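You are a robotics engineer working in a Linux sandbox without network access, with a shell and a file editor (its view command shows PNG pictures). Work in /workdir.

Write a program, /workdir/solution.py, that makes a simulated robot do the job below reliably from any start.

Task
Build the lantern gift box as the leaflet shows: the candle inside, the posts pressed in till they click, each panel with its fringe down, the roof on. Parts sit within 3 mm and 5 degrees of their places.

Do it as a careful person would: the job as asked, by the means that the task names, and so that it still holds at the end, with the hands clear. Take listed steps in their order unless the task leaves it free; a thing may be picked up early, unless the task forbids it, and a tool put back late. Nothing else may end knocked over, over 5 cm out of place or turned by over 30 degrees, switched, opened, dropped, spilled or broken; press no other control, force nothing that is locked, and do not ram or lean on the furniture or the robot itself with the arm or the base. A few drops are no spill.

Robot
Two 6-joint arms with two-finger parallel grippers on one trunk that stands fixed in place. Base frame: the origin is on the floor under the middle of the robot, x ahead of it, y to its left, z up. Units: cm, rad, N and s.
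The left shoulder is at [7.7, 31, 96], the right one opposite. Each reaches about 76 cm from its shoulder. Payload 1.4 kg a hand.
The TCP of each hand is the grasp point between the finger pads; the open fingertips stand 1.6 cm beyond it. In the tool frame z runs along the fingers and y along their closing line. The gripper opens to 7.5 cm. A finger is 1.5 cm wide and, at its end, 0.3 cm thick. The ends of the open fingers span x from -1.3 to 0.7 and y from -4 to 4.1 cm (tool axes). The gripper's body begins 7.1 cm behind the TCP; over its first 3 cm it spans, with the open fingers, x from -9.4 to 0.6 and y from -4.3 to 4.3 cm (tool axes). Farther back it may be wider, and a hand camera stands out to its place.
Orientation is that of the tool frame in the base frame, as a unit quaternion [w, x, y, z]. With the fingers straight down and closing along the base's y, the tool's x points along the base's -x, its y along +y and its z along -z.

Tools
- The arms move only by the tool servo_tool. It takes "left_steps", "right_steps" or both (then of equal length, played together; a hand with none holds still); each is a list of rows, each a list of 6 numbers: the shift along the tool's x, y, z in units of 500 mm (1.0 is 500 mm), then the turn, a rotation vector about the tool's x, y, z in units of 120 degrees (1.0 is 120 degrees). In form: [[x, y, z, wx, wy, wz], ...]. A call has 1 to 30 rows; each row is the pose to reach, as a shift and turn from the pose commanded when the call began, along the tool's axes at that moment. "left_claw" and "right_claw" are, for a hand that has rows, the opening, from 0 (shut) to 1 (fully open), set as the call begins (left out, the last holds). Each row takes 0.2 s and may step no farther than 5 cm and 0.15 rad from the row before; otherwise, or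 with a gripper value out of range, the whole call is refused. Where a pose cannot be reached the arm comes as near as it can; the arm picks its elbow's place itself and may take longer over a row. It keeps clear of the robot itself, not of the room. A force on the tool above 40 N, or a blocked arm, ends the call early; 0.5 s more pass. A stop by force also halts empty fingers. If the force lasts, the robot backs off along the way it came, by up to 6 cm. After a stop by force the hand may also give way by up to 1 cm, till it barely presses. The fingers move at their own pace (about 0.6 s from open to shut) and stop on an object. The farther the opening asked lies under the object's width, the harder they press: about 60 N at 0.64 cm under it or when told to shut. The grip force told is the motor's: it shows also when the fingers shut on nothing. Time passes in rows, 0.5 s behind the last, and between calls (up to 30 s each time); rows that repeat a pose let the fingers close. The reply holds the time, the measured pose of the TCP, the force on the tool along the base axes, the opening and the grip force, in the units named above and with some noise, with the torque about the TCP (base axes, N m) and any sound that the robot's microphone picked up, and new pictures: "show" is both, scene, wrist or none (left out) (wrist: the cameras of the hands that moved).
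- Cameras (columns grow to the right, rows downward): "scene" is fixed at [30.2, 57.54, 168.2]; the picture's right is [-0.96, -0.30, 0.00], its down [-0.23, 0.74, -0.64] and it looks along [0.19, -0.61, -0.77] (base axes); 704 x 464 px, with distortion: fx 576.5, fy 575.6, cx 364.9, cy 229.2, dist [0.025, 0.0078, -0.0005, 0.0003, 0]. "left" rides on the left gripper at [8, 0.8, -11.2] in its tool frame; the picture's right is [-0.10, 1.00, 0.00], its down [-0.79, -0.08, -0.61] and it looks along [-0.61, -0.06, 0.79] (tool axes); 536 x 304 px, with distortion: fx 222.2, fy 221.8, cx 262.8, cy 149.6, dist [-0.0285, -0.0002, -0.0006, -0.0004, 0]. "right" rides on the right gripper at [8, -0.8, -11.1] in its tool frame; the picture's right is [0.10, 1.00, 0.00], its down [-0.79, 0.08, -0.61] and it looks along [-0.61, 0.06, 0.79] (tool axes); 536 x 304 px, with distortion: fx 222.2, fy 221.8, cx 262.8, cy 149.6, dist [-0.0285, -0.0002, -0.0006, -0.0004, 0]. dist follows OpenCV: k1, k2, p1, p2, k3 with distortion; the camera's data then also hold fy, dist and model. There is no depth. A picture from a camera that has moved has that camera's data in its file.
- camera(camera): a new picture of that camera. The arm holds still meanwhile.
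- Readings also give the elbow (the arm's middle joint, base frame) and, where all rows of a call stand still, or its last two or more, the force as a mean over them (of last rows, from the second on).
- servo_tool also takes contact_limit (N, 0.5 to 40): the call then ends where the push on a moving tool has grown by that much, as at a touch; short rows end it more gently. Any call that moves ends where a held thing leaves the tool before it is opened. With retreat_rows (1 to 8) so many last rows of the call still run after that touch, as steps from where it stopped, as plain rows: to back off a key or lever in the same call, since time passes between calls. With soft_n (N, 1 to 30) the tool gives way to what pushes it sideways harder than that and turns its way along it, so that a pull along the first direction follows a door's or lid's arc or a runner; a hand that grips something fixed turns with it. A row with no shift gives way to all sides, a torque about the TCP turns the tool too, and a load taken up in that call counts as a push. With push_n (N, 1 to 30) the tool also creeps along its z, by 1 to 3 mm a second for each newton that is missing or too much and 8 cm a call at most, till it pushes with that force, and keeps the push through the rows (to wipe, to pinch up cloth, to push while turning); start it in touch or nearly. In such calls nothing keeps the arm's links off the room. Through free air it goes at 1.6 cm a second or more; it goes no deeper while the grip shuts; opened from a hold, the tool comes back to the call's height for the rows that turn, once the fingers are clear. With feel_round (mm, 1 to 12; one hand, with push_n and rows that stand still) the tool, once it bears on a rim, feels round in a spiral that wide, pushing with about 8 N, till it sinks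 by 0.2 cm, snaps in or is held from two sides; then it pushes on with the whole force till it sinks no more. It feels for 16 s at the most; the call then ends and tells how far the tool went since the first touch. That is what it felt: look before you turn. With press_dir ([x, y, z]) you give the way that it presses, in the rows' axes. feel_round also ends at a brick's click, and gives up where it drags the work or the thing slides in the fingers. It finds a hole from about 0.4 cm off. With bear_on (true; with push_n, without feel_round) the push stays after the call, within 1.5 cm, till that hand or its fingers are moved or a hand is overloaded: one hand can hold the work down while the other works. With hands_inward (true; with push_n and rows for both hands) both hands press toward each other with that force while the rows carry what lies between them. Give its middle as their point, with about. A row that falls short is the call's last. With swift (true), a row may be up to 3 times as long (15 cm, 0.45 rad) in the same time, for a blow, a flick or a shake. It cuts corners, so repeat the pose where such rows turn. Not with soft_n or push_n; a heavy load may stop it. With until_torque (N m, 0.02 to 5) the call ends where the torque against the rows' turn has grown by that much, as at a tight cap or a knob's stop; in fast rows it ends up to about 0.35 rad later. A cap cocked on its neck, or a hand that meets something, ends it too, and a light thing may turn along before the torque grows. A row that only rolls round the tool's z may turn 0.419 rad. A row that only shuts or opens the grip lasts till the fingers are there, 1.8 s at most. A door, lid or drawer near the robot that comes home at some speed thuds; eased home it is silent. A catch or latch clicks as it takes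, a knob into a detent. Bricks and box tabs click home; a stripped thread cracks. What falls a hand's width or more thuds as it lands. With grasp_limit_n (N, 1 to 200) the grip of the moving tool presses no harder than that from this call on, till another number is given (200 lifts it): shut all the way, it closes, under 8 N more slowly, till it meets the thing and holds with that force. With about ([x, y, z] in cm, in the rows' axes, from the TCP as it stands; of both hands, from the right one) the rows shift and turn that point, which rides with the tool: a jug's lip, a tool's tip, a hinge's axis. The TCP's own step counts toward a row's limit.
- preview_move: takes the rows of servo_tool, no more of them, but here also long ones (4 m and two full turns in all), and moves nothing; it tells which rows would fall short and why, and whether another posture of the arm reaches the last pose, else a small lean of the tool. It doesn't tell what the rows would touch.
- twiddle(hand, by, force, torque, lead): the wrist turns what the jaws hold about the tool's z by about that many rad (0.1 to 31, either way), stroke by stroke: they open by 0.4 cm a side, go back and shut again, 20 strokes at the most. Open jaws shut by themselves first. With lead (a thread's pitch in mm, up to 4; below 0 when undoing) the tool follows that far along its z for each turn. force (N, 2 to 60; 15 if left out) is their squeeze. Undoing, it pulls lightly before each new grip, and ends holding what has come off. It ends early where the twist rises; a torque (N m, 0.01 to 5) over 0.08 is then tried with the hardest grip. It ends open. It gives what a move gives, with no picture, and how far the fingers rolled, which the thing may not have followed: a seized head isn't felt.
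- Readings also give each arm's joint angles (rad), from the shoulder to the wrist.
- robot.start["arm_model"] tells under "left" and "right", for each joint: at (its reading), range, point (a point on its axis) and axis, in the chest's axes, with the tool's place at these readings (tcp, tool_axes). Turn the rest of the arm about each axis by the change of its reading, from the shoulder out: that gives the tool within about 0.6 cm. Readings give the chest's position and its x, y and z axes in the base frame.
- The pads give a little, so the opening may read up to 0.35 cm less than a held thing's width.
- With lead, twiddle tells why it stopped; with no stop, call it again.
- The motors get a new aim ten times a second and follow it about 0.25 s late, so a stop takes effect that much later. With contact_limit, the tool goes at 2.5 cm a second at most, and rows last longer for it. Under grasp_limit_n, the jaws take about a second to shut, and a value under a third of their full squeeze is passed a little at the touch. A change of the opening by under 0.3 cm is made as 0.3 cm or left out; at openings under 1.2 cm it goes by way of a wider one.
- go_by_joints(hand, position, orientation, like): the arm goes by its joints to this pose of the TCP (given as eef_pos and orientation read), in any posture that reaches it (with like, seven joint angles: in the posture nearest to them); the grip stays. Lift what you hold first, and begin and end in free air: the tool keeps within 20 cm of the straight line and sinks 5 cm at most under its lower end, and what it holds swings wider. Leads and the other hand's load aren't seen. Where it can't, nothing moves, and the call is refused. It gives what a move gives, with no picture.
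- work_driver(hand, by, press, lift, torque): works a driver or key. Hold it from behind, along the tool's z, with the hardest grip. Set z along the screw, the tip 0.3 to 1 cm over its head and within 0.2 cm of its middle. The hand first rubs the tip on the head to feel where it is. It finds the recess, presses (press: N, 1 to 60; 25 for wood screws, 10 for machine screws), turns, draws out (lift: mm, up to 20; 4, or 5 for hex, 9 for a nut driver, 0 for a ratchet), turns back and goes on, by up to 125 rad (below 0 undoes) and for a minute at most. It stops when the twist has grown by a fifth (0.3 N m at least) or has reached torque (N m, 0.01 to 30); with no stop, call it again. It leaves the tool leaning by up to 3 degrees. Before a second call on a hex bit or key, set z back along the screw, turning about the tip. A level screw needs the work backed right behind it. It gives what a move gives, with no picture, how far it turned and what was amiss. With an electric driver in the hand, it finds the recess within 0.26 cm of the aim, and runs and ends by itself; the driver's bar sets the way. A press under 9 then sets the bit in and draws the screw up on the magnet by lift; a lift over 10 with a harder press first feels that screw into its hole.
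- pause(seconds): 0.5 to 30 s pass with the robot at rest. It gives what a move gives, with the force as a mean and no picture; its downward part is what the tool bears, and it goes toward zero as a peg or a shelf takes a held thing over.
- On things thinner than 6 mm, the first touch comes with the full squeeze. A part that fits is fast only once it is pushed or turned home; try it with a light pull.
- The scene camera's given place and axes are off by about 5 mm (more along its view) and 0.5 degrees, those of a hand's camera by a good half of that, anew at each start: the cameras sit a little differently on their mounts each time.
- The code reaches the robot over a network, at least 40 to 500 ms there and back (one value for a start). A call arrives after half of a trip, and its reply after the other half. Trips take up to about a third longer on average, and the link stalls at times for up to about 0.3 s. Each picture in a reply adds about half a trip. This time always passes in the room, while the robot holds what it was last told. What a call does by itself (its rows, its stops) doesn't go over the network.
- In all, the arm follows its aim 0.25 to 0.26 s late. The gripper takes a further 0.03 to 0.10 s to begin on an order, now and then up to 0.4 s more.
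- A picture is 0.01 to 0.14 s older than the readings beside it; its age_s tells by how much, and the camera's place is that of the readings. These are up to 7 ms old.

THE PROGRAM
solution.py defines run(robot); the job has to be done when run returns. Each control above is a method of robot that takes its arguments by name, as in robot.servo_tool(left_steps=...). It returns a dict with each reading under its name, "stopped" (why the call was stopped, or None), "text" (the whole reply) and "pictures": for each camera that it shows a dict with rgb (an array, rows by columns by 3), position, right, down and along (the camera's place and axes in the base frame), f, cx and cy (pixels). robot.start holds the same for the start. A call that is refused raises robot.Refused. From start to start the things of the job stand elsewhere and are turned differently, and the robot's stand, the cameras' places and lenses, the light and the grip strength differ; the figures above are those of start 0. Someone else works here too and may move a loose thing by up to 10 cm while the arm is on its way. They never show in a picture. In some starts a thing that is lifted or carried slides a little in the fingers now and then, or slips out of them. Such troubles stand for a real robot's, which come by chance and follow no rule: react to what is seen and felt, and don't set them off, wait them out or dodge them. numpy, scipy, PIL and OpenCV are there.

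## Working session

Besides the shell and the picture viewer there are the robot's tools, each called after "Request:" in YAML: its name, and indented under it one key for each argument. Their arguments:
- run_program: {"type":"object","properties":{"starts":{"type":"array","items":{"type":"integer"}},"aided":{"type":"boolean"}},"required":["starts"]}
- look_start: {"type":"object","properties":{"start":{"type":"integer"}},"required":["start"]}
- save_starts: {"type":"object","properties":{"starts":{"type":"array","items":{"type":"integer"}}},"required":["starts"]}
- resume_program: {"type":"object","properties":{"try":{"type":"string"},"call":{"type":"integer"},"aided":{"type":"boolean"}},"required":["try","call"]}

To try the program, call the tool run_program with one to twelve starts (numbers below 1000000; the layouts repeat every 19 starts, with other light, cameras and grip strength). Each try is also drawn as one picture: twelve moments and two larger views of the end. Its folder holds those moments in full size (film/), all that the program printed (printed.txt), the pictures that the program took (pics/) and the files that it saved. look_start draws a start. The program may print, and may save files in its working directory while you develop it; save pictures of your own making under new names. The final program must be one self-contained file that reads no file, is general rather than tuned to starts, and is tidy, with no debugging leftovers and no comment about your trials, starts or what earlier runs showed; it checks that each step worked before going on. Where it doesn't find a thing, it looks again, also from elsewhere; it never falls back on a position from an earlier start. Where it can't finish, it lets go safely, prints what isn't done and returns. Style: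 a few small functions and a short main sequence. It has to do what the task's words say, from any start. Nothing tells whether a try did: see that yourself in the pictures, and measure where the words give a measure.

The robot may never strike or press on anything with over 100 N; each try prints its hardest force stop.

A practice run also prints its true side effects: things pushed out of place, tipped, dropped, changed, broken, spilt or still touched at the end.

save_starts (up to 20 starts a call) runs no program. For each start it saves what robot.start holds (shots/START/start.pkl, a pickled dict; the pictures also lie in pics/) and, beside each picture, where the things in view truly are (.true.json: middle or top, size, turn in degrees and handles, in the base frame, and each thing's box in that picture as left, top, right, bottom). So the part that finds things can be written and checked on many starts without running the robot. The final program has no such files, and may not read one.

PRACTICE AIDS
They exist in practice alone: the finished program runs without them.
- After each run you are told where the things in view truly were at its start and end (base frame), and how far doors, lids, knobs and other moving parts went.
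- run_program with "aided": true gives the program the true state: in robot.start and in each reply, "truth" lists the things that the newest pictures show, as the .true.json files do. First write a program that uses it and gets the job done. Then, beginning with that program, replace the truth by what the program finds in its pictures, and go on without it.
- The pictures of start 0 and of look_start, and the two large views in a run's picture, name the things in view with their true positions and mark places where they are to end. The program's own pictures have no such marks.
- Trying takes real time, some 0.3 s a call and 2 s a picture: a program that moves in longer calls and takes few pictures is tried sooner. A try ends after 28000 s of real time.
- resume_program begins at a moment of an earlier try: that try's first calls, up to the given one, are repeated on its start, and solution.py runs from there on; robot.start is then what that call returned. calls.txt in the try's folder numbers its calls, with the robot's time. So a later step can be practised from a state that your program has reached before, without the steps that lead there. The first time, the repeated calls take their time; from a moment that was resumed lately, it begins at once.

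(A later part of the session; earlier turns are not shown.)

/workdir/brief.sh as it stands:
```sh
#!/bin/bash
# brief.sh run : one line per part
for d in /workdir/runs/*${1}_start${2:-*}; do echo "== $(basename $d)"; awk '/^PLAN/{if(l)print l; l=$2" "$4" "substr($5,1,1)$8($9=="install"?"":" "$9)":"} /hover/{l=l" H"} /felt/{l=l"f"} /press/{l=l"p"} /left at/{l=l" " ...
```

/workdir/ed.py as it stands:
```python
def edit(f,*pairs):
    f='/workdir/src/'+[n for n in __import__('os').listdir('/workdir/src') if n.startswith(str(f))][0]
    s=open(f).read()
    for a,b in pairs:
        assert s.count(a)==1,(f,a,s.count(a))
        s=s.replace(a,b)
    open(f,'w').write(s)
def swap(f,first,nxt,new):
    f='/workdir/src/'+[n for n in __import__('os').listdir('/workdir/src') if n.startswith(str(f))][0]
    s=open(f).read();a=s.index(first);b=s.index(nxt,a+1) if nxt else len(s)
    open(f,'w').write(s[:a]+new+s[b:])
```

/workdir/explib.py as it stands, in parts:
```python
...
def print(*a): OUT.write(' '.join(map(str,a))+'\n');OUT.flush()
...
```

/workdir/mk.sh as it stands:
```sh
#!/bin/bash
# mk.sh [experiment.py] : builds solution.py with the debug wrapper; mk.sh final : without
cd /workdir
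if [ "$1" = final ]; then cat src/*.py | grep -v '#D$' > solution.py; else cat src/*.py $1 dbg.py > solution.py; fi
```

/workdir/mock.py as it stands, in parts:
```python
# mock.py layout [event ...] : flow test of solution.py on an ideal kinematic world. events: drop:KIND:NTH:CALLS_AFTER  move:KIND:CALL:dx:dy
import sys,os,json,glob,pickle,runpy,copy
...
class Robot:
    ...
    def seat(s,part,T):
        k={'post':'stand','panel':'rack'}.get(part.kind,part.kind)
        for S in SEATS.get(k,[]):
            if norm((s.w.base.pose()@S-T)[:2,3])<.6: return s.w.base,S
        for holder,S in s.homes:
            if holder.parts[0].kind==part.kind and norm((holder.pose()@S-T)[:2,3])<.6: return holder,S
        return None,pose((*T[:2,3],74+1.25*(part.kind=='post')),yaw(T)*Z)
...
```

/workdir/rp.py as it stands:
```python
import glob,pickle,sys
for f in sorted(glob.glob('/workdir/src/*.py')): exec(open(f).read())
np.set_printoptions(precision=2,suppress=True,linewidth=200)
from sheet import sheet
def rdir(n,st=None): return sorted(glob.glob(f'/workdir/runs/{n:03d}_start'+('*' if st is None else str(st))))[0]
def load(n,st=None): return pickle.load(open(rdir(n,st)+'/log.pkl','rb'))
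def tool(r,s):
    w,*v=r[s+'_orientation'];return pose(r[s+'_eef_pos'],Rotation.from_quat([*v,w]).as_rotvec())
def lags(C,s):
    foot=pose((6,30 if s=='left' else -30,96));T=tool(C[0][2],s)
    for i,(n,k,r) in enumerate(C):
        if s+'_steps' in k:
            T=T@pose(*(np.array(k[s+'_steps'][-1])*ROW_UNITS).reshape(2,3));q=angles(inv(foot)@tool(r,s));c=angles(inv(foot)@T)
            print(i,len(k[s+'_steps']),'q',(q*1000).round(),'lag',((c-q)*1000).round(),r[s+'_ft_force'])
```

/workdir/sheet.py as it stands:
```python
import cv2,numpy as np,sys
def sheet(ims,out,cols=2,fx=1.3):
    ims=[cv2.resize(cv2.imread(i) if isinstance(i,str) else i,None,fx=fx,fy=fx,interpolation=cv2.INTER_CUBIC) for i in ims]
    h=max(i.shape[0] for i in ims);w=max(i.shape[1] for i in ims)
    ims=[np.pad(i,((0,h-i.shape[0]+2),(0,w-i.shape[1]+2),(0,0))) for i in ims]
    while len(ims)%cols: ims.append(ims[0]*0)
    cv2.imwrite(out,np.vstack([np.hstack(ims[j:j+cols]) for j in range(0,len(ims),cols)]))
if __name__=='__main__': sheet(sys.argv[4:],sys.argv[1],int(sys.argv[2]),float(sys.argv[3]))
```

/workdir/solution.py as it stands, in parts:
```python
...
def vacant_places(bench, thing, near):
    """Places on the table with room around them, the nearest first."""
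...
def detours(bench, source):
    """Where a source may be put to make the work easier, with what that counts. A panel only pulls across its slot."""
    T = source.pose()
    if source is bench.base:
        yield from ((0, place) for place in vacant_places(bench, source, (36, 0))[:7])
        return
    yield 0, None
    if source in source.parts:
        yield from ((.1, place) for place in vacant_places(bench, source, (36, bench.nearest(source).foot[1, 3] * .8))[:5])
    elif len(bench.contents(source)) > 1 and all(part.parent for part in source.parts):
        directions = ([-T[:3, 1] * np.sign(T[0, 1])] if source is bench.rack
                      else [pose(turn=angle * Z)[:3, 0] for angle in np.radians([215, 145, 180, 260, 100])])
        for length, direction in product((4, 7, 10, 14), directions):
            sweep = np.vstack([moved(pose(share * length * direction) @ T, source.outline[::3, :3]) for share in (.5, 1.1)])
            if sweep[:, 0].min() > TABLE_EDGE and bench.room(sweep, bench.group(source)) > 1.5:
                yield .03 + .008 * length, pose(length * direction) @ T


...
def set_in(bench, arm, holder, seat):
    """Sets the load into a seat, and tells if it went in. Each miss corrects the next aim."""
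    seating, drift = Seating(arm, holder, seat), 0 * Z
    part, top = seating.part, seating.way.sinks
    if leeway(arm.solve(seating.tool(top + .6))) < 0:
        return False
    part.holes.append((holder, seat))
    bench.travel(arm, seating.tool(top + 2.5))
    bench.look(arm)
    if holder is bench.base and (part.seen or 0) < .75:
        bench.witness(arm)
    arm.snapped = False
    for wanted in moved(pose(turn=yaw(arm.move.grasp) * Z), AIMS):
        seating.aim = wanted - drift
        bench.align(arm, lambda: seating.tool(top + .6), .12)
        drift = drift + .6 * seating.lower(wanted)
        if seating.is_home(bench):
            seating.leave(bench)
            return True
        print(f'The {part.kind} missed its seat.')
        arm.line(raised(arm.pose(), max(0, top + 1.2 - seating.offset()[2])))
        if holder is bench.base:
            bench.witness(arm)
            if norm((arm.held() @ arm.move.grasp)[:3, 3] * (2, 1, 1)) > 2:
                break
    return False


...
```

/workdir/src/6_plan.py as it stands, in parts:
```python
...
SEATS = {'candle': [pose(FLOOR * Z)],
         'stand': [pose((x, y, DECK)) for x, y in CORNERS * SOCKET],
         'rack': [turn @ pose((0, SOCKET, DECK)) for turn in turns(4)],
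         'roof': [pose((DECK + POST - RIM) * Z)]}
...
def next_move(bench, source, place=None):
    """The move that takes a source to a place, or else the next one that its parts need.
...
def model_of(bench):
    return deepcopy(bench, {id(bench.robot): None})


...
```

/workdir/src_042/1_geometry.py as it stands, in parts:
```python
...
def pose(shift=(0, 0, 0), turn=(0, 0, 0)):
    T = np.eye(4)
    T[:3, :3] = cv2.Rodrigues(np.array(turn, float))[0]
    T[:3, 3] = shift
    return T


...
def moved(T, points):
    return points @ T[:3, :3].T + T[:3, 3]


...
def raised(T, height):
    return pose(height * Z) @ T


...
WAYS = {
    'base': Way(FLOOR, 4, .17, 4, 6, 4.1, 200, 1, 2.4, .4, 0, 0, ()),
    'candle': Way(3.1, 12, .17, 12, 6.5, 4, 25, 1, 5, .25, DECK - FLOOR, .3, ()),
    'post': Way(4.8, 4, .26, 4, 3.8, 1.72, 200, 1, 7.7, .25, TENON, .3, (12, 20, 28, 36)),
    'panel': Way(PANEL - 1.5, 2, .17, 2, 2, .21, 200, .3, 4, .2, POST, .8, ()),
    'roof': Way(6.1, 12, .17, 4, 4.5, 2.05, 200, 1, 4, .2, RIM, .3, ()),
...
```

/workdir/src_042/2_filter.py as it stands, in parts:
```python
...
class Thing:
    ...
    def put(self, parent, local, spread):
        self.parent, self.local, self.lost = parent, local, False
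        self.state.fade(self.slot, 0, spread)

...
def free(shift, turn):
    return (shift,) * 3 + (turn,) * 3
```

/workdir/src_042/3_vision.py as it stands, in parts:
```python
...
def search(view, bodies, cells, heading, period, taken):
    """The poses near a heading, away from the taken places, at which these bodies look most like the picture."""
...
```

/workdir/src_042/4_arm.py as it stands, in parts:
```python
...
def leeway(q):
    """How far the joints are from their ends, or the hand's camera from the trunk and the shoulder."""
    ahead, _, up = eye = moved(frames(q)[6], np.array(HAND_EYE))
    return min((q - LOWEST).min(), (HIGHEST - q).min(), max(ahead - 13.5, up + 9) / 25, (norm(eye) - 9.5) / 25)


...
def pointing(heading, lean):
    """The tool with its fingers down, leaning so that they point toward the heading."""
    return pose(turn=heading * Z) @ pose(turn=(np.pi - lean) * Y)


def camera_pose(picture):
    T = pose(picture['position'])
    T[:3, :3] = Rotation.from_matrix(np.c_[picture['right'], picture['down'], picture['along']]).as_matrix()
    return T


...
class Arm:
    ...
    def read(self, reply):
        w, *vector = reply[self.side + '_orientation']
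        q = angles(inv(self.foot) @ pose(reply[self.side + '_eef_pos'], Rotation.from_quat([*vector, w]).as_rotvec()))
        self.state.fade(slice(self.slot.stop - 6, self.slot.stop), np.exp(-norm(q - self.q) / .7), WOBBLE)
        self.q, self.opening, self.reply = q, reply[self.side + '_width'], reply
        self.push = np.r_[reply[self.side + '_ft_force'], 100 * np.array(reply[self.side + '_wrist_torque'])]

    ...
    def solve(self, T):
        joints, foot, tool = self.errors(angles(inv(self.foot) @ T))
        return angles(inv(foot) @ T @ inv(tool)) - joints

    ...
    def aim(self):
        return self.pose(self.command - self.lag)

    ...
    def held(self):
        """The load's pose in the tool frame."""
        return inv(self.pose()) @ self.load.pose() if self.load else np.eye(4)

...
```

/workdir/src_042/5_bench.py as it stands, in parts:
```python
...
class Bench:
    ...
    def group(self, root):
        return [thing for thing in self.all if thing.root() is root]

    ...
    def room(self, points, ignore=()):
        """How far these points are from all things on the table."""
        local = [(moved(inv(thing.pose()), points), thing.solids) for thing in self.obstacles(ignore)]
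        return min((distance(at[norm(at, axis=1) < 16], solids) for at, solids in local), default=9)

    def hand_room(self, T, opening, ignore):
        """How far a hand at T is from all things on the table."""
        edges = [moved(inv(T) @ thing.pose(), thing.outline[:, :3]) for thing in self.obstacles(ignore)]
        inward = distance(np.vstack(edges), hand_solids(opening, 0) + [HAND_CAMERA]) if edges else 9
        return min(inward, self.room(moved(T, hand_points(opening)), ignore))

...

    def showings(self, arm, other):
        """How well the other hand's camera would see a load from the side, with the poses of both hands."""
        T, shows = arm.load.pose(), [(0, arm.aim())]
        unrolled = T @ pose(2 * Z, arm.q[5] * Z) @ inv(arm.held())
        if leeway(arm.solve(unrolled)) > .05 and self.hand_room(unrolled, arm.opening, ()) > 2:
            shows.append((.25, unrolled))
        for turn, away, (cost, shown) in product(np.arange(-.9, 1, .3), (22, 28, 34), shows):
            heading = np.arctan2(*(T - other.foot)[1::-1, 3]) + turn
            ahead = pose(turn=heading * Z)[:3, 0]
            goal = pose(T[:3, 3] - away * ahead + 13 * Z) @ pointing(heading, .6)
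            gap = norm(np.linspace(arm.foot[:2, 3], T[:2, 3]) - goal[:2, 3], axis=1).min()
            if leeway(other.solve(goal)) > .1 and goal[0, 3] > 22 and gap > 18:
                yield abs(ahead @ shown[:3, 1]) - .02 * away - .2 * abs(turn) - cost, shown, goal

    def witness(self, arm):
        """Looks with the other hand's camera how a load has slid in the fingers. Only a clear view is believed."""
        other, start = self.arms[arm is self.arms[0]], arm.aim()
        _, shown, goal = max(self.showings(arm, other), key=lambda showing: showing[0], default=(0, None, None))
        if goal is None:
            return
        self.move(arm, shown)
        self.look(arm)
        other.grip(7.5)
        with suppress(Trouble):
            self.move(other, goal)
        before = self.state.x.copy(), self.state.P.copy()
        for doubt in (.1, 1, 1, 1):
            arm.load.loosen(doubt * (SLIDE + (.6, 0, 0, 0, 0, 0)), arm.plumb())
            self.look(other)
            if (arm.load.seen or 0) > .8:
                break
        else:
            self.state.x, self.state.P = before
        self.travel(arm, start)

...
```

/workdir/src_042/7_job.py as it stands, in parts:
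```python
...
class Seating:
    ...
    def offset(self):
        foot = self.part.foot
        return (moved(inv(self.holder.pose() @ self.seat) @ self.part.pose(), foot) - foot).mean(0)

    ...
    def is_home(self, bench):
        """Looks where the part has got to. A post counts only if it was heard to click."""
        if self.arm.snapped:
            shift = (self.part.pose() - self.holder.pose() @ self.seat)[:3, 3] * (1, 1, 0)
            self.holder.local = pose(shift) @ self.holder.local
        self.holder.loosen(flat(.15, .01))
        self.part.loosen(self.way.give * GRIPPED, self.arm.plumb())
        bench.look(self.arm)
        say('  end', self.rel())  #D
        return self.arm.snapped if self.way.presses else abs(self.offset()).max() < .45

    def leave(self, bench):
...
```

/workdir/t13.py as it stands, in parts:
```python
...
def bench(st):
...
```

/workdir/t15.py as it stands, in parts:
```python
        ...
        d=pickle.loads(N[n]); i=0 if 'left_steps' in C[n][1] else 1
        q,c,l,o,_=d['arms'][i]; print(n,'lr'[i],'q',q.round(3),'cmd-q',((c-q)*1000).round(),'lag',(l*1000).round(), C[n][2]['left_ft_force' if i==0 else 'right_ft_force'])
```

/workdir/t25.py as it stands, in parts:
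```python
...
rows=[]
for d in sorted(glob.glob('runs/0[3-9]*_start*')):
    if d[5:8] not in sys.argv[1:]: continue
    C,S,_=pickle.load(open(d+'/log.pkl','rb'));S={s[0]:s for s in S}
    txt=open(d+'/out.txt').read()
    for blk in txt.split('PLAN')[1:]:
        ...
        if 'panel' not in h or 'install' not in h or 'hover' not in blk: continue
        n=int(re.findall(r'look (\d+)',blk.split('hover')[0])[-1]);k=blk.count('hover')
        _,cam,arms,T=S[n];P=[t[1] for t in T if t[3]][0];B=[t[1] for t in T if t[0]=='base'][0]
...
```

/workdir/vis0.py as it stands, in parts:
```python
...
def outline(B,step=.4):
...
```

View /workdir/v/a.png

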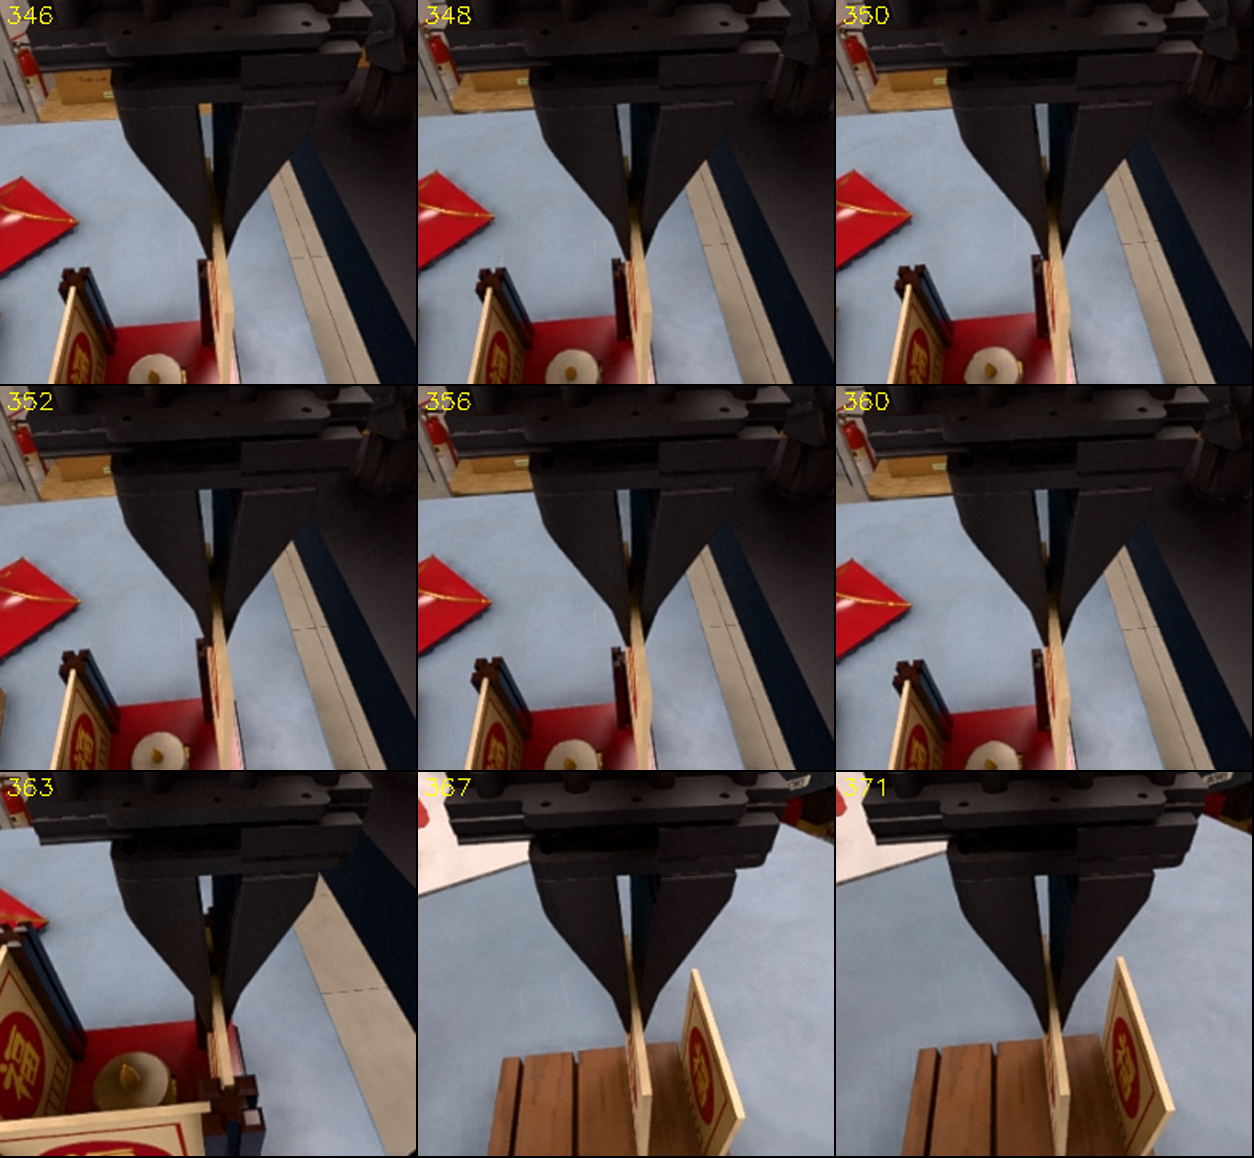

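```bash
cd /workdir && python3 - <<'EOF'
import json,glob
exec(open('rp.py').read())
out=[]
for f in sorted(glob.glob('runs/043_start1914/pics/*_left.json')):
    n=int(f.split('/')[-1][:3])
    if n<285: continue
    p=json.load(open(f));T=camera_pose(p)
    s=json.load(open('runs/043_start1914/pics/000_left.json'))
    # nominal mount
    M=np.eye(4);M[:3,:3]=Rotation.from_matrix(np.c_[[-.10,1,0],[-.79,-.08,-.61],[-.61,-.06,.79]]).as_matrix();M[:3,3]=(8,.8,-11.2)
    H=T@inv(M);out.append('%d:%.1f,%.1f,%.1f,%d'%(n,*H[:3,3],np.degrees(np.arccos(-H[2,2]))))
print(' '.join(out))
EOF
```

```text
287:53.9,27.9,84.3,10 290:28.2,-4.8,96.4,9 293:27.8,-4.8,95.3,10 295:27.8,-4.8,95.9,10 297:27.8,-4.9,94.9,10 302:27.9,-4.9,96.1,9 304:27.8,-4.9,94.9,10 307:27.7,-4.6,95.8,9 309:27.8,-4.6,96.1,9 312:27.9,-4.8,89.6,9 315:28.0,-4.7,97.7,8 325:27.9,-4.9,95.9,8 329:27.7,-4.9,95.6,8 331:27.6,-4.9,95.1,9 334:27.7,-4.9,95.9,8 337:27.7,-5.0,94.9,9 340:27.9,-4.7,95.8,8 343:27.8,-4.8,90.7,8 346:28.0,-4.6,95.8,8 348:27.7,-4.6,96.3,6 350:27.8,-4.5,96.0,6 352:27.6,-4.6,95.5,6 356:27.6,-5.3,95.9,5 360:27.8,-5.2,96.2,5 363:27.7,-5.2,85.8,5 367:54.1,28.3,86.8,6 371:54.0,28.4,85.8,5 373:53.8,28.2,85.8,5 375:53.9,28.3,85.7,5 377:53.8,28.2,85.8,5 379:53.8,28.2,85.7,5 384:54.3,28.2,85.8,5 386:54.3,28.2,85.8,5 388:54.2,28.2,85.8,4 391:54.3,28.3,85.8,5 393:54.3,28.2,85.7,5 397:54.3,28.2,85.8,4 399:54.1,28.1,85.8,4 401:54.1,28.1,85.8,4 403:54.0,28.1,85.8,4 405:54.0,28.2,85.7,4 408:54.2,28.5,85.8,4 412:54.4,28.5,85.8,4 416:54.4,28.5,84.8,4 420:54.2,28.4,85.8,4 423:54.2,28.5,85.7,4 426:54.5,28.3,85.8,4 428:54.5,28.3,85.7,4 433:54.2,28.3,85.9,3 435:54.1,28.3,85.9,3 437:54.0,28.3,85.8,4 440:54.0,28.0,85.9,3 442:54.1,27.9,85.8,3 446:54.1,28.4,85.9,3 448:54.2,28.6,85.8,3 450:54.3,28.6,85.7,3 454:53.8,28.4,93.3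,8 457:28.1,-5.4,97.3,3 461:27.6,-5.0,96.5,3 463:27.6,-4.9,96.4,3 466:27.5,-5.2,86.3,3 469:27.7,-5.0,96.6,3 473:27.5,-5.2,86.3,3 476:27.5,-4.9,96.5,3 478:27.6,-4.7,96.4,3 481:27.5,-5.2,86.3,3 484:27.6,-5.0,96.5,3 487:27.6,-5.2,86.5,2 491:27.3,-4.9,96.3,2 493:27.2,-5.0,96.4,2 496:27.1,-4.9,96.3,4 499:27.5,-5.0,96.4,2 502:27.4,-5.3,86.3,2 505:27.4,-4.7,96.4,3 507:27.2,-4.7,96.3,2 509:27.2,-4.8,95.9,4 514:27.3,-5.2,96.3,2 517:27.3,-5.3,86.4,2 522:54.2,28.4,87.0,2 526:54.2,28.2,85.8,2 530:54.2,28.3,85.5,2 533:54.2,28.3,84.2,2 538:54.1,28.2,85.9,2 540:54.1,28.2,85.8,2 545:54.1,28.1,85.3,2 549:54.0,28.1,85.8,2 551:54.0,28.1,85.7,2 556:54.2,28.4,85.5,2 559:54.2,28.3,84.2,2 564:54.3,28.2,85.9,2 566:54.2,28.2,85.9,2 568:54.2,28.2,85.8,2 572:53.8,28.2,85.9,1 574:54.0,28.3,85.8,2 576:54.0,28.2,85.8,2 581:53.8,27.9,85.8,2 583:54.0,28.1,85.8,1 586:54.1,28.2,84.1,2 592:54.4,28.4,85.8,1 594:54.2,28.4,85.9,1 596:54.2,28.4,85.8,2 599:53.0,28.4,94.1,6 602:28.2,-6.2,97.3,4 606:27.3,-4.9,96.6,1 609:27.1,-4.9,96.6,1 612:27.2,-5.3,86.3,1 616:27.2,-5.0,96.6,1 619:27.0,-5.0,96.5,1 622:27.0,-5.4,86.3,1 625:27.0,-5.2,91.0,1 629:57.3,25.6,86.8,26 632:57.3,26.3,86.9,26 634:57.5,26.2,83.1,26 637:57.2,26.2,84.5,26 639:32.1,-9.2,96.5,25 642:32.1,-9.5,95.9,23 644:32.0,-9.5,94.9,23 649:32.1,-9.5,95.4,23 653:32.1,-9.5,95.7,23 656:32.2,-9.8,85.3,23 659:32.3,-9.8,89.3,23
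```

```bash
cd /workdir && cat > t28.py <<'EOF'
# all rejected endings: kind, end offset, truth height of the part
exec(open('rp.py').read())
import re
for d in sorted(glob.glob('runs/0[3-9]*_start*')):
    if d[5:8] not in sys.argv[1:]: continue
    C=None;txt=open(d+'/out.txt').read()
    for blk in txt.split('PLAN')[1:]:
        h=blk.split('\n')[0];kind=h.split()[2]
        if 'hover' not in blk: continue
        for part in blk.split('hover')[1:]:
            m=re.search(r'look (\d+)[^\n]*\n  end \[(.*?)\]',part,re.S)
            if not m: continue
            e=np.array(m.group(2).split(),float);left='left at' in part
            n=int(re.findall(r'look (\d+)',part[:m.end()])[-1])
            way=WAYS[kind]
            if (not left and e[2]<way.sinks-way.entered) or (left and kind!='post' and abs(e[:3]).max()>.33):
                C=C or pickle.load(open(d+'/log.pkl','rb'))[0]
                tr=C[n][2].get('truth') or [];tr=tr.get('things',[]) if isinstance(tr,dict) else tr
                tool_=min((tool(C[n][2],s)[:3,3] for s in('left','right')),key=lambda p:abs(p[1]))
                c=min([t for t in tr if t['name'].endswith(kind)],key=lambda t:norm((t['centre']-tool_)[:2]),default=None)
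                print(d[5:].replace('_start','/'),n,kind,'LEFT' if left else 'miss',e,'true z',c and (c['centre'][2],c['tilt']),(C[n-1][2]['stopped'] or '')[:60],C[n][2]['left_ft_force'])
EOF
python3 t28.py 033 034 038 039 040 041 044 | cut -c1-200
```

```text
033/200 236 panel LEFT [ 0.02 -0.    0.39  0.26 -0.03  0.38] true z (81.3, 1)  [1.7, -2.3, 5.9]
033/216 64 candle LEFT [-0.08 -0.1   0.35 -0.25  0.2   0.16] true z (78.6, 2)  [0.0, 1.1, 6.4]
033/217 207 panel miss [ 0.16 -0.04  0.85 -0.14 -0.31 -0.09] true z (81.4, 0) stopped in row 8 (left hand): the force on the tool changed  [0.2, 0.6, 0.2]
033/217 218 panel LEFT [ 0.04 -0.04  0.43  0.1  -0.36  0.04] true z (81.3, 1)  [1.0, -0.1, 5.6]
033/221 224 panel miss [ 0.01  0.11  8.73  0.55 -0.19  0.11] true z (90.1, 1)  [1.4, -1.5, 0.2]
033/224 219 panel miss [-0.18  0.03  4.02  0.86  0.54  0.11] true z (85.4, 1) stopped in row 7 (left hand): the force on the tool changed  [-1.1, 2.5, 1.2]
034/230 302 panel LEFT [ 0.04  0.    0.44  0.34 -0.03  0.11] true z (79.7, 1)  [3.4, -1.3, 5.1]
034/233 300 panel LEFT [-0.06  0.13  0.37  0.54  0.16 -0.32] true z (81.3, 1)  [0.1, 0.4, 4.9]
034/236 186 panel miss [-0.01 -0.04 -0.5   0.13  0.14  0.13] true z (81.2, 0)  [-0.6, -0.4, 1.1]
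039/254 86 candle LEFT [-0.11 -0.04  0.34  0.45  0.    0.22] true z (78.6, 2)  [-0.8, 0.5, 5.1]
039/255 255 panel LEFT [ 0.06 -0.01  0.43  0.19  0.05  0.21] true z (81.3, 1)  [2.2, -1.9, 5.7]
039/256 275 panel LEFT [ 0.    0.04  0.39  0.13  0.13 -0.15] true z (81.3, 1)  [2.1, -0.9, 6.3]
039/260 339 panel LEFT [0.04 0.02 0.39 0.35 0.06 0.41] true z (81.3, 0)  [0.6, 0.7, 6.3]
039/260 412 panel miss [-0.14  0.01  0.66  0.55  0.69  0.16] true z (81.3, 1) stopped in row 8 (left hand): the force on the tool changed  [-1.2, -0.2, 0.1]
040/263 223 panel miss [ 0.15  0.07  4.8   0.14 -0.02 -0.41] true z (85.6, 2) stopped in row 5 (left hand): the force on the tool changed  [-0.3, 1.1, -0.2]
040/263 240 panel miss [ 0.04  0.05  0.45 -0.09  0.04  0.01] true z (81.3, 1)  [0.4, -1.0, 6.0]
040/263 255 panel LEFT [ 0.05  0.01  0.34 -0.24  0.36  0.17] true z (81.3, 1)  [1.7, -0.8, 6.0]
040/263 282 panel miss [-0.04 -0.07  0.49 -0.48 -0.2   0.36] true z (81.3, 1)  [-0.6, 0.6, 5.7]
040/263 296 panel LEFT [ 0.02 -0.04  0.41 -0.3  -0.01  0.26] true z (81.3, 0)  [1.2, -2.6, 6.3]
040/266 310 panel miss [ 0.03 -0.05  0.5   0.18  0.38  0.16] true z (81.3, 1)  [1.5, -1.9, 5.3]
040/266 339 panel miss [-0.08 -0.02  4.46  0.5   0.   -0.22] true z (85.2, 1) stopped in row 6 (left hand): the force on the tool changed  [-1.2, 0.4, -0.2]
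040/268 254 panel LEFT [-0.01 -0.05  0.43  0.03 -0.32 -0.11] true z (81.3, 1)  [1.2, -1.3, 6.3]
040/279 240 panel LEFT [-0.03  0.01  0.35  0.21  0.35  0.31] true z (81.3, 0)  [0.0, 0.7, 7.0]
041/273 353 panel LEFT [-0.01 -0.03  0.44 -0.11 -0.16 -0.27] true z (81.3, 1)  [-0.1, -0.4, 7.6]
041/280 271 panel LEFT [-0.05  0.08  0.34  0.21  0.2   0.02] true z (81.3, 1)  [-0.3, -0.7, 4.7]
041/298 75 candle LEFT [-0.18  0.02  0.35  0.35  0.27  0.29] true z (78.6, 3)  [-1.2, 1.5, 5.9]
044/1914 256 panel LEFT [ 0.02  0.01  0.39  0.1  -0.18  0.05] true z (81.3, 0)  [0.0, 0.0, 6.3]
```

```bash
cd /workdir && cat > t29.py <<'EOF'
# witness viewpoints by base place and panel side
import sys
sys.argv=sys.argv[:1]
exec(open('t14.py').read())
b0=bench(14)
for x,y in product((31.5,33,35,37),(-7,-4.6,0,5,8)):
    b=model_of(b0);b.base.local=pose((x,y,74));b.roof.lost=b.candle.lost=True
    for p,s in zip(b.posts,SEATS['stand']): p.put(b.base,s,free(0,0))
    out=[]
    for i in range(4):
        try: m=next_move(b,b.rack)
        except Trouble: out.append('unreach');break
        a=m.arm;o=b.arms[a is b.arms[0]];T=raised(b.base.pose()@m.seat,11.2)
        a.q=a.command=a.solve(T@m.grasp);m.part.put(a,inv(m.grasp),free(0,0));a.load=m.part
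        S=max(b.showings(a,o),key=lambda s:s[0],default=None)
        v=m.seat[:2,3];side=('far' if v[0]>0 else 'near') if abs(v[0])>abs(v[1]) else ('left' if v[1]>0 else 'right')
        if S: P=S[1]@a.held();d=(P-S[2])[:3,3]*(1,1,0);out.append('%s %.2f/%d/%d'%(side,abs(d@P[:3,1])/norm(d),norm(d),(P-T)[0,3]))
        else: out.append(side+' NONE')
        m.part.put(b.base,m.seat,free(0,0));a.load=None
    print(x,y,*out,sep=' | ')
EOF
python3 t29.py
```

```text
31.5 | -7 | left 0.99/21/0 | near NONE | right NONE | far 0.96/22/0
31.5 | -4.6 | left 0.99/21/0 | near NONE | right NONE | far 0.96/22/0
31.5 | 0 | left 0.94/22/0 | near 0.55/21/0 | right 0.98/22/0 | far 0.96/22/0
31.5 | 5 | left 0.96/22/0 | near 0.56/22/0 | right 1.00/22/0 | far 0.97/22/0
31.5 | 8 | left 0.97/22/0 | near 0.80/22/0 | right 0.94/22/0 | far 1.00/22/0
33 | -7 | left 0.98/22/0 | near NONE | right NONE | far 0.97/22/0
33 | -4.6 | left 0.99/22/0 | near NONE | right NONE | far 0.97/22/0
33 | 0 | left 1.00/22/0 | near 0.61/22/0 | right 0.98/21/0 | far 0.97/22/0
33 | 5 | left 0.96/22/0 | near 0.82/22/0 | right 0.99/22/0 | far 1.00/22/0
33 | 8 | left 0.97/21/0 | near 0.83/22/0 | right 1.00/22/0 | far 0.99/22/0
35 | -7 | left 0.98/22/0 | near NONE | right 0.92/21/0 | far 0.99/22/0
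35 | -4.6 | left 0.99/22/0 | near 0.68/22/0 | right 0.94/22/0 | far 0.98/22/0
35 | 0 | left 1.00/22/0 | near 0.86/22/0 | right 0.97/22/0 | far 0.75/21/0
35 | 5 | left 0.95/22/0 | near 0.87/22/0 | right 0.99/22/0 | far 0.99/22/0
35 | 8 | left 0.96/22/0 | near 0.88/22/0 | right 0.99/22/0 | far 0.98/22/0
37 | -7 | left 0.97/21/0 | near 0.76/22/0 | right 0.91/22/0 | far 0.99/21/0
37 | -4.6 | left 0.98/21/0 | near 0.74/22/0 | right 0.93/22/0 | far 0.81/21/0
37 | 0 | left 0.99/22/0 | near 0.90/22/0 | right 0.96/22/0 | far 0.76/22/0
37 | 5 | left 1.00/22/0 | near 0.90/22/0 | right 0.98/21/0 | far 0.89/21/0
37 | 8 | left 0.95/21/0 | near 0.91/22/0 | right 0.99/22/0 | far 0.87/22/0
```

```bash
cd /workdir && python3 - <<'EOF'
from ed import *
swap(5,'    def showings(','    def witness(','''    def displays(self, arm):
        """Poses in which a hand can show its load, with their cost: as it is, with the wrist unrolled, or farther out."""
        yield 0, arm.aim()
        for cost, shift in ((.25, 2 * Z), (.5, (6, 6 * np.sign(arm.foot[1, 3]), 2))):
            T = pose(shift) @ arm.load.pose() @ pose(turn=arm.q[5] * Z)
            shown = T @ inv(arm.held())
            if (leeway(arm.solve(shown)) > .05 and self.hand_room(shown, arm.opening, ()) > 2
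                    and self.room(moved(T, arm.load.outline[:, :3])) > 1):
                yield cost, shown

    def showings(self, arm, other):
        """How well the other hand's camera would see a load from the side, with the poses of both hands."""
        for turn, away, (cost, shown) in product(np.arange(-.9, 1, .3), (22, 28, 34), self.displays(arm)):
            T = shown @ arm.held()
            heading = np.arctan2(*(T - other.foot)[1::-1, 3]) + turn
            ahead = pose(turn=heading * Z)[:3, 0]
            goal = pose(T[:3, 3] - away * ahead + 12 * Z) @ pointing(heading, .6)
            gap = norm(np.linspace(arm.foot[:2, 3], T[:2, 3]) - goal[:2, 3], axis=1).min()
            if leeway(other.solve(goal)) > .1 and goal[0, 3] > 22 and gap > 18:
                yield abs(ahead @ shown[:3, 1]) - .02 * away - .2 * abs(turn) - cost, shown, goal

''')
edit(7,('''        """Looks where the part has got to. A post counts only if it was heard to click."""''',
'''        """Looks where the part has got to. A post must have clicked; a panel may slide the last bit by itself."""'''),
('''        return self.arm.snapped if self.way.presses else abs(self.offset()).max() < .45
''','''        slack = (.45, .45, max(.45, .16 * self.way.sinks))
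        return self.arm.snapped if self.way.presses else (abs(self.offset()) < slack).all()
'''))
EOF
python3 t29.py
```

```text
31.5 | -7 | left 0.99/22/0 | near 0.81/22/5 | right 0.91/22/6 | far 0.96/22/0
31.5 | -4.6 | left 0.99/21/0 | near 0.80/22/5 | right 0.91/22/6 | far 0.96/22/0
31.5 | 0 | left 0.94/22/0 | near 0.80/22/6 | right 0.98/22/0 | far 0.96/22/0
31.5 | 5 | left 0.96/22/0 | near 0.81/22/5 | right 1.00/22/0 | far 0.97/22/0
31.5 | 8 | left 0.97/22/0 | near 0.80/22/0 | right 0.94/22/0 | far 1.00/22/0
33 | -7 | left 0.98/22/0 | near 0.84/22/5 | right 0.93/22/6 | far 0.97/22/0
33 | -4.6 | left 0.99/22/0 | near 0.83/22/6 | right 0.95/22/0 | far 0.97/22/0
33 | 0 | left 1.00/22/0 | near 0.83/22/6 | right 0.98/22/0 | far 0.97/22/0
33 | 5 | left 0.96/22/0 | near 0.82/22/0 | right 0.99/22/0 | far 1.00/22/0
33 | 8 | left 0.97/22/0 | near 0.83/22/0 | right 1.00/22/0 | far 0.99/22/0
35 | -7 | left 0.98/22/0 | near 0.88/22/6 | right 0.92/21/0 | far 0.99/22/0
35 | -4.6 | left 0.99/22/0 | near 0.87/22/5 | right 0.94/22/0 | far 0.99/22/0
35 | 0 | left 1.00/22/0 | near 0.86/22/0 | right 0.97/22/0 | far 0.75/22/0
35 | 5 | left 0.95/22/0 | near 0.87/22/0 | right 0.99/22/0 | far 0.99/22/0
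35 | 8 | left 0.96/22/0 | near 0.88/22/0 | right 0.99/22/0 | far 0.98/22/0
37 | -7 | left 0.97/21/0 | near 0.99/22/5 | right 0.91/22/0 | far 0.98/22/0
37 | -4.6 | left 0.98/22/0 | near 0.99/22/6 | right 0.93/22/0 | far 0.81/22/0
37 | 0 | left 0.99/22/0 | near 0.90/22/0 | right 0.96/22/0 | far 0.76/22/0
37 | 5 | left 1.00/22/0 | near 0.90/22/0 | right 0.98/21/0 | far 0.89/22/0
37 | 8 | left 0.95/21/0 | near 0.91/22/0 | right 0.99/22/0 | far 0.87/22/0
```

```bash
cd /workdir && ./mk.sh && python3 - <<'EOF'
s=open('solution.py').read()
a="(part.seen or 0) < .75:";assert s.count(a)==1;s=s.replace(a,"(part.seen or 0) < 2:")
a="vacant_places(bench, source, (36, 0))";assert s.count(a)==1;s=s.replace(a,"vacant_places(bench, source, (32, -6))")
open('solution.py','w').write(s)
EOF
python3 mock.py 14 2>&1 | tail -3 | cut -c1-500
```

```text
16 base l10 carry|35 candle l55 carry|52 candle l10 install|81 post r15 install|114 post r20 install|142 post r25 install|172 post r30 install|202 panel l20 install|232 panel l10 install|262 panel l10 install|290 panel l30 install|318 roof r10 install|
The lantern is built.
14 [] installed 10 calls 351
```

Request:
run_program:
  starts: [318,306,315,308]
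  aided: true

```text
start 318: the program ran to its end; ended at 905 s after 407 calls; force stops 0; side effects: none; picture: runs/045_start318/film.png
truly, at the start (base frame, cm): lantern base middle [52.0, 9.1, 75.2], turned -173.0 degrees; battery candle middle [68.2, 34.4, 76.8], turned -138.0 degrees; lantern panel middle [47.4, 31.7, 79.6], turned -118.0 degrees; lantern panel middle [50.6, 29.9, 79.6], turned -118.0 degrees; lantern panel middle [53.9, 28.2, 79.6], turned -118.0 degrees; lantern panel middle [57.2, 26.4, 79.6], turned -118.0 degrees; lantern roof middle [52.6, -26.3, 77.5], turned -46.0 degrees; lantern post middle [50.3, -6.6, 80.5], turned -80.0 degrees; lantern post middle [55.8, -5.7, 80.5], turned -80.0 degrees; lantern post middle [51.2, -12.2, 80.5], turned -80.0 degrees; lantern post middle [56.7, -11.2, 80.5], turned -80.0 degrees; panel rack middle [52.3, 29.1, 75.2], turned -118.0 degrees; yellow gift soap middle [44.0, 76.5, 75.6], turned 0.0 degrees
truly, at the end (base frame, cm): lantern base middle [33.0, 2.8, 75.2], turned 90.0 degrees; lantern panel middle [37.6, 2.9, 81.2], turned 90.0 degrees; lantern panel middle [32.9, 7.5, 81.2], turned -180.0 degrees; lantern panel middle [28.4, 2.8, 81.2], turned 91.0 degrees; lantern panel middle [33.0, -1.8, 81.2], turned -180.0 degrees; lantern roof middle [33.1, 2.8, 89.1], turned 1.0 degrees; lantern post middle [28.4, 7.4, 80.7], turned 1.0 degrees; lantern post middle [28.4, -1.8, 80.7], turned 0.0 degrees; lantern post middle [37.6, 7.5, 80.7], turned 0.0 degrees; lantern post middle [37.6, -1.7, 80.7], turned 1.0 degrees; panel rack middle [52.1, 29.2, 75.2], turned -118.0 degrees
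The panel missed its seat.
The lantern is built.

start 306: the program ran to its end; ended at 850 s after 397 calls; force stops 0; side effects: none; picture: runs/045_start306/film.png
truly, at the start (base frame, cm): lantern base middle [52.3, -7.2, 75.2], turned -86.0 degrees; battery candle middle [43.7, 11.1, 76.8], turned -104.0 degrees; lantern panel middle [52.1, 11.5, 79.6], turned -79.0 degrees; lantern panel middle [55.7, 12.2, 79.6], turned -79.0 degrees; lantern panel middle [59.3, 12.9, 79.6], turned -79.0 degrees; lantern panel middle [63.0, 13.6, 79.6], turned -79.0 degrees; lantern roof middle [55.7, -43.5, 77.5], turned -15.0 degrees; lantern post middle [38.8, -23.8, 80.5], turned -73.0 degrees; lantern post middle [44.1, -22.2, 80.5], turned -73.0 degrees; lantern post middle [40.4, -29.2, 80.5], turned -73.0 degrees; lantern post middle [45.7, -27.6, 80.5], turned -73.0 degrees; post stand middle [42.2, -25.7, 75.1], turned -73.0 degrees; yellow gift soap middle [39.0, 61.5, 75.6], turned 0.0 degrees; red gift tray right inner wall middle [37.0, 71.7, 74.1], turned to 0.0 degrees (shut 90.0, open 0.0); red gift tray right wall top middle [37.0, 74.5, 74.1], turned to 0.0 degrees (shut 90.0, open 0.0); red gift tray right front ear middle [27.4, 77.0, 74.1], turned to 0.0 degrees (shut 90.0, open 0.0)
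truly, at the end (base frame, cm): lantern base middle [33.5, -5.7, 75.2], turned -2.0 degrees; lantern panel middle [33.7, -1.1, 81.2], turned -2.0 degrees; lantern panel middle [29.0, -5.6, 81.2], turned -92.0 degrees; lantern panel middle [33.4, -10.3, 81.2], turned -1.0 degrees; lantern panel middle [38.2, -5.8, 81.2], turned -91.0 degrees; lantern roof middle [33.6, -5.6, 89.1], turned 88.0 degrees; lantern post middle [29.1, -1.0, 80.7], turned -2.0 degrees; lantern post middle [38.3, -1.2, 80.7], turned -2.0 degrees; lantern post middle [28.8, -10.2, 80.7], turned 0.0 degrees; lantern post middle [38.0, -10.4, 80.7], turned -92.0 degrees; yellow gift soap middle [39.0, 61.5, 75.6], turned 0.0 degrees; red gift tray right inner wall middle [37.0, 71.7, 74.1], turned to 0.0 degrees (shut 90.0, open 0.0); red gift tray right front ear middle [27.4, 77.0, 74.1], turned to 0.0 degrees (shut 90.0, open 0.0); red gift tray right wall top middle [37.0, 74.5, 74.1], turned to 0.0 degrees (shut 90.0, open 0.0); red gift tray right outer wall middle [37.0, 77.3, 74.1], turned to 0.0 degrees (shut 90.0, open 0.0); post stand middle [41.9, -25.8, 75.1], turned -74.0 degrees
truly, parts that move: red gift tray right inner wall turns from 90 (shut) to 0 (open) degrees: 0 at the start, 0 to 0 on the way, 0 at the end; red gift tray right wall top turns from 90 (shut) to 0 (open) degrees: 0 at the start, 0 to 0 on the way, 0 at the end; red gift tray right front ear turns from 90 (shut) to 0 (open) degrees: 0 at the start, 0 to 0 on the way, 0 at the end; red gift tray right outer wall turns from 90 (shut) to 0 (open) degrees: 0 at the start, 0 to 0 on the way, 0 at the end
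The lantern is built.

start 315: the program ran to its end; ended at 846 s after 372 calls; force stops 0; side effects: none; picture: runs/045_start315/film.png
truly, at the start (base frame, cm): lantern base middle [54.2, 4.1, 75.2], turned -51.0 degrees; battery candle middle [47.8, 47.0, 76.8], turned 62.0 degrees; lantern panel middle [40.3, 21.3, 79.6], turned -68.0 degrees; lantern panel middle [43.7, 22.7, 79.6], turned -68.0 degrees; lantern panel middle [47.1, 24.1, 79.6], turned -68.0 degrees; lantern panel middle [50.6, 25.4, 79.6], turned -68.0 degrees; lantern roof middle [57.5, -36.6, 77.5], turned 99.0 degrees; lantern post middle [49.6, -10.6, 80.5], turned -98.0 degrees; lantern post middle [55.1, -11.3, 80.5], turned -98.0 degrees; lantern post middle [48.8, -16.1, 80.5], turned -98.0 degrees; lantern post middle [54.4, -16.9, 80.5], turned -98.0 degrees; yellow gift soap middle [39.0, 71.5, 75.6], turned 0.0 degrees; panel rack middle [45.4, 23.4, 75.2], turned -68.0 degrees
truly, at the end (base frame, cm): lantern base middle [33.1, -6.3, 75.2], turned -179.0 degrees; lantern panel middle [37.7, -6.3, 81.2], turned -89.0 degrees; lantern panel middle [33.1, -1.7, 81.2], turned 0.0 degrees; lantern panel middle [28.5, -6.4, 81.2], turned -90.0 degrees; lantern panel middle [33.2, -10.9, 81.2], turned 1.0 degrees; lantern roof middle [33.1, -6.3, 89.1], turned -180.0 degrees; lantern post middle [37.6, -1.6, 80.7], turned -180.0 degrees; lantern post middle [28.5, -10.9, 80.7], turned 0.0 degrees; lantern post middle [37.7, -10.8, 80.7], turned -89.0 degrees; lantern post middle [28.4, -1.7, 80.7], turned 1.0 degrees; yellow gift soap middle [39.0, 71.5, 75.6], turned 0.0 degrees; red gift tray right inner wall middle [37.0, 81.7, 74.1], turned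 to 0.0 degrees (shut 90.0, open 0.0); red gift tray right front ear middle [27.4, 87.0, 74.1], turned to 0.0 degrees (shut 90.0, open 0.0); red gift tray right wall top middle [37.0, 84.5, 74.1], turned to 0.0 degrees (shut 90.0, open 0.0); panel rack middle [45.2, 23.3, 75.2], turned -69.0 degrees
truly, parts that move: red gift tray right inner wall turns from 90 (shut) to 0 (open) degrees: 0 at the start, 0 to 0 on the way, 0 at the end; red gift tray right front ear turns from 90 (shut) to 0 (open) degrees: 0 at the start, 0 to 0 on the way, 0 at the end; red gift tray right wall top turns from 90 (shut) to 0 (open) degrees: 0 at the start, 0 to 0 on the way, 0 at the end; red gift tray right back ear turns from 90 (shut) to 0 (open) degrees: 0 at the start, 0 to 0 on the way, 0 at the end
The lantern is built.

start 308: the program ran to its end; ended at 936 s after 392 calls; force stops 0; side effects: none; picture: runs/045_start308/film.png
truly, at the start (base frame, cm): lantern base middle [53.3, 7.0, 75.2], turned -91.0 degrees; battery candle middle [45.0, 33.2, 76.8], turned -163.0 degrees; lantern panel middle [35.6, 21.9, 79.6], turned -80.0 degrees; lantern panel middle [39.2, 22.6, 79.6], turned -80.0 degrees; lantern panel middle [42.8, 23.2, 79.6], turned -80.0 degrees; lantern panel middle [46.5, 23.9, 79.6], turned -80.0 degrees; lantern roof middle [54.3, -31.2, 77.5], turned -178.0 degrees; lantern post middle [48.8, -5.8, 80.5], turned -115.0 degrees; lantern post middle [53.9, -8.2, 80.5], turned -115.0 degrees; lantern post middle [46.4, -10.9, 80.5], turned -115.0 degrees; lantern post middle [51.5, -13.2, 80.5], turned -115.0 degrees; panel rack middle [41.0, 22.9, 75.2], turned -80.0 degrees; yellow gift soap middle [39.0, 76.5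, 75.6], turned 0.0 degrees
truly, at the end (base frame, cm): lantern base middle [32.2, -5.8, 75.2], turned -179.0 degrees; lantern panel middle [36.9, -5.8, 81.2], turned -89.0 degrees; lantern panel middle [32.2, -1.2, 81.2], turned 0.0 degrees; lantern panel middle [27.7, -5.9, 81.2], turned -89.0 degrees; lantern panel middle [32.3, -10.5, 81.2], turned 1.0 degrees; lantern roof middle [32.2, -5.8, 89.1], turned -179.0 degrees; lantern post middle [27.6, -1.3, 80.7], turned -90.0 degrees; lantern post middle [27.7, -10.5, 80.7], turned -90.0 degrees; lantern post middle [36.9, -10.4, 80.7], turned -179.0 degrees; lantern post middle [36.8, -1.2, 80.7], turned -89.0 degrees; yellow gift soap middle [39.0, 76.5, 75.6], turned 0.0 degrees; panel rack middle [40.8, 22.9, 75.2], turned -79.0 degrees
The panel missed its seat.
The lantern is built.
```

```bash
cd /workdir && ./mk.sh && python3 ok.py 45 && ./brief.sh 045 | cut -c1-600 && grep -h '   ! ' runs/045_*/out.txt | sed 's/   ! [0-9]* //; s/[0-9.]\+/N/g' | cut -c1-110 | sort | uniq -c | sort -rn | head; python3 t28.py 045 | cut -c1-180; for s in 306 315 308; do awk '/^PLAN/{k=$4; arm=substr($5,1,1)} /look/{ if(k=="panel" && $3!=arm && $3!="s"){ for(i=4;i<=NF;i++) if($i ~ /^pa/) printf "%s:%s ", $2,$i } } END{print ""}' runs/045_start$s/out.txt; done
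```

```text
045_start306 10 worst 0.14 cm tilt 0 stand 0.3cm -1° rack 2.4cm -1°
045_start308 10 worst 0.14 cm tilt 0 rack 0.2cm 1° stand 0.4cm -1°
045_start315 10 worst 0.11 cm tilt 0 rack 0.2cm -1° stand 0.4cm 1°
045_start318 10 worst 0.14 cm tilt 0 rack 0.2cm 0° stand 0.7cm 1°
== 045_start306
16 base r10 carry:|33 candle l10: H 0.94|70 post r15: Hfpp 0.96|102 post r15: Hppp 0.97|145 post r15: Hf 0.99|175 post r15: Hppp 0.97|208 panel l20 drag:|225 panel l10: H 0.91|256 panel l30: H 0.68|287 panel l25: H 0.62|316 panel l10 drag:|330 panel l10: H 0.85|360 roof r15: H 0.84|calls 398 clock None cpu 96.75|
== 045_start308
16 base l15 carry:|37 candle l5: H 0.77|71 post r15: Hfpp 0.97|108 post r20: Hpp 0.96|152 post r15: Hf 0.99|182 post r25: Hfpp 0.98|213 panel l20: H H 0.74|261 panel l10: H 0.91|294 panel l10: H 0.91|324 panel l30: H 0.91|356 roof r10: H 0.88|calls 393 clock None cpu 68.64|
== 045_start315
16 base l10 carry:|37 candle l10: H 0.98|76 post r15: Hpp 0.99|113 post r20: Hf 0.94|146 post r15: Hp 0.99|177 post r20: Hpp 1.00|208 panel l20: H 0.66|240 panel l10: H 0.88|270 panel l10: H 0.91|299 panel l30: H 1.00|337 roof r15: H 0.93|calls 373 clock None cpu 61.73|
== 045_start318
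16 base l10 carry:|36 candle l55 carry:|53 candle l10: H 0.88|92 post r15: Hf 0.97|126 post r20: Hpp 0.99|158 post r25: Hfpp 1.00|188 post r25: Hfpp 0.98|219 panel l10: H H 1.00|264 panel l10: H 0.97|300 panel l10: H 0.97|333 panel l30: H 1.00|370 roof r10: H 0.93|calls 408 clock None cpu 86.98|
     12 None {'heard': 'snap'}
      8 stopped in row N (right hand): it sank and bears again, or is held from two sides; the commanded pose is now t
      1 None {'the right tool went since the first touch': [N, N, -N]}
045/318 297 panel LEFT [ 0.01 -0.03  0.46  0.1   0.04 -0.21] true z (81.2, 0)  [0.0, -0.2, 6.0]
244:pa0.85 273:pa0.86 304:pa1.00 348:pa0.93 
228:pa0.84 259:pa0.88 288:pa0.85 318:pa0.77 319:pa0.86 
234:pa0.85 248:pa0.91 279:pa0.98 311:pa0.94 342:pa0.96 
```

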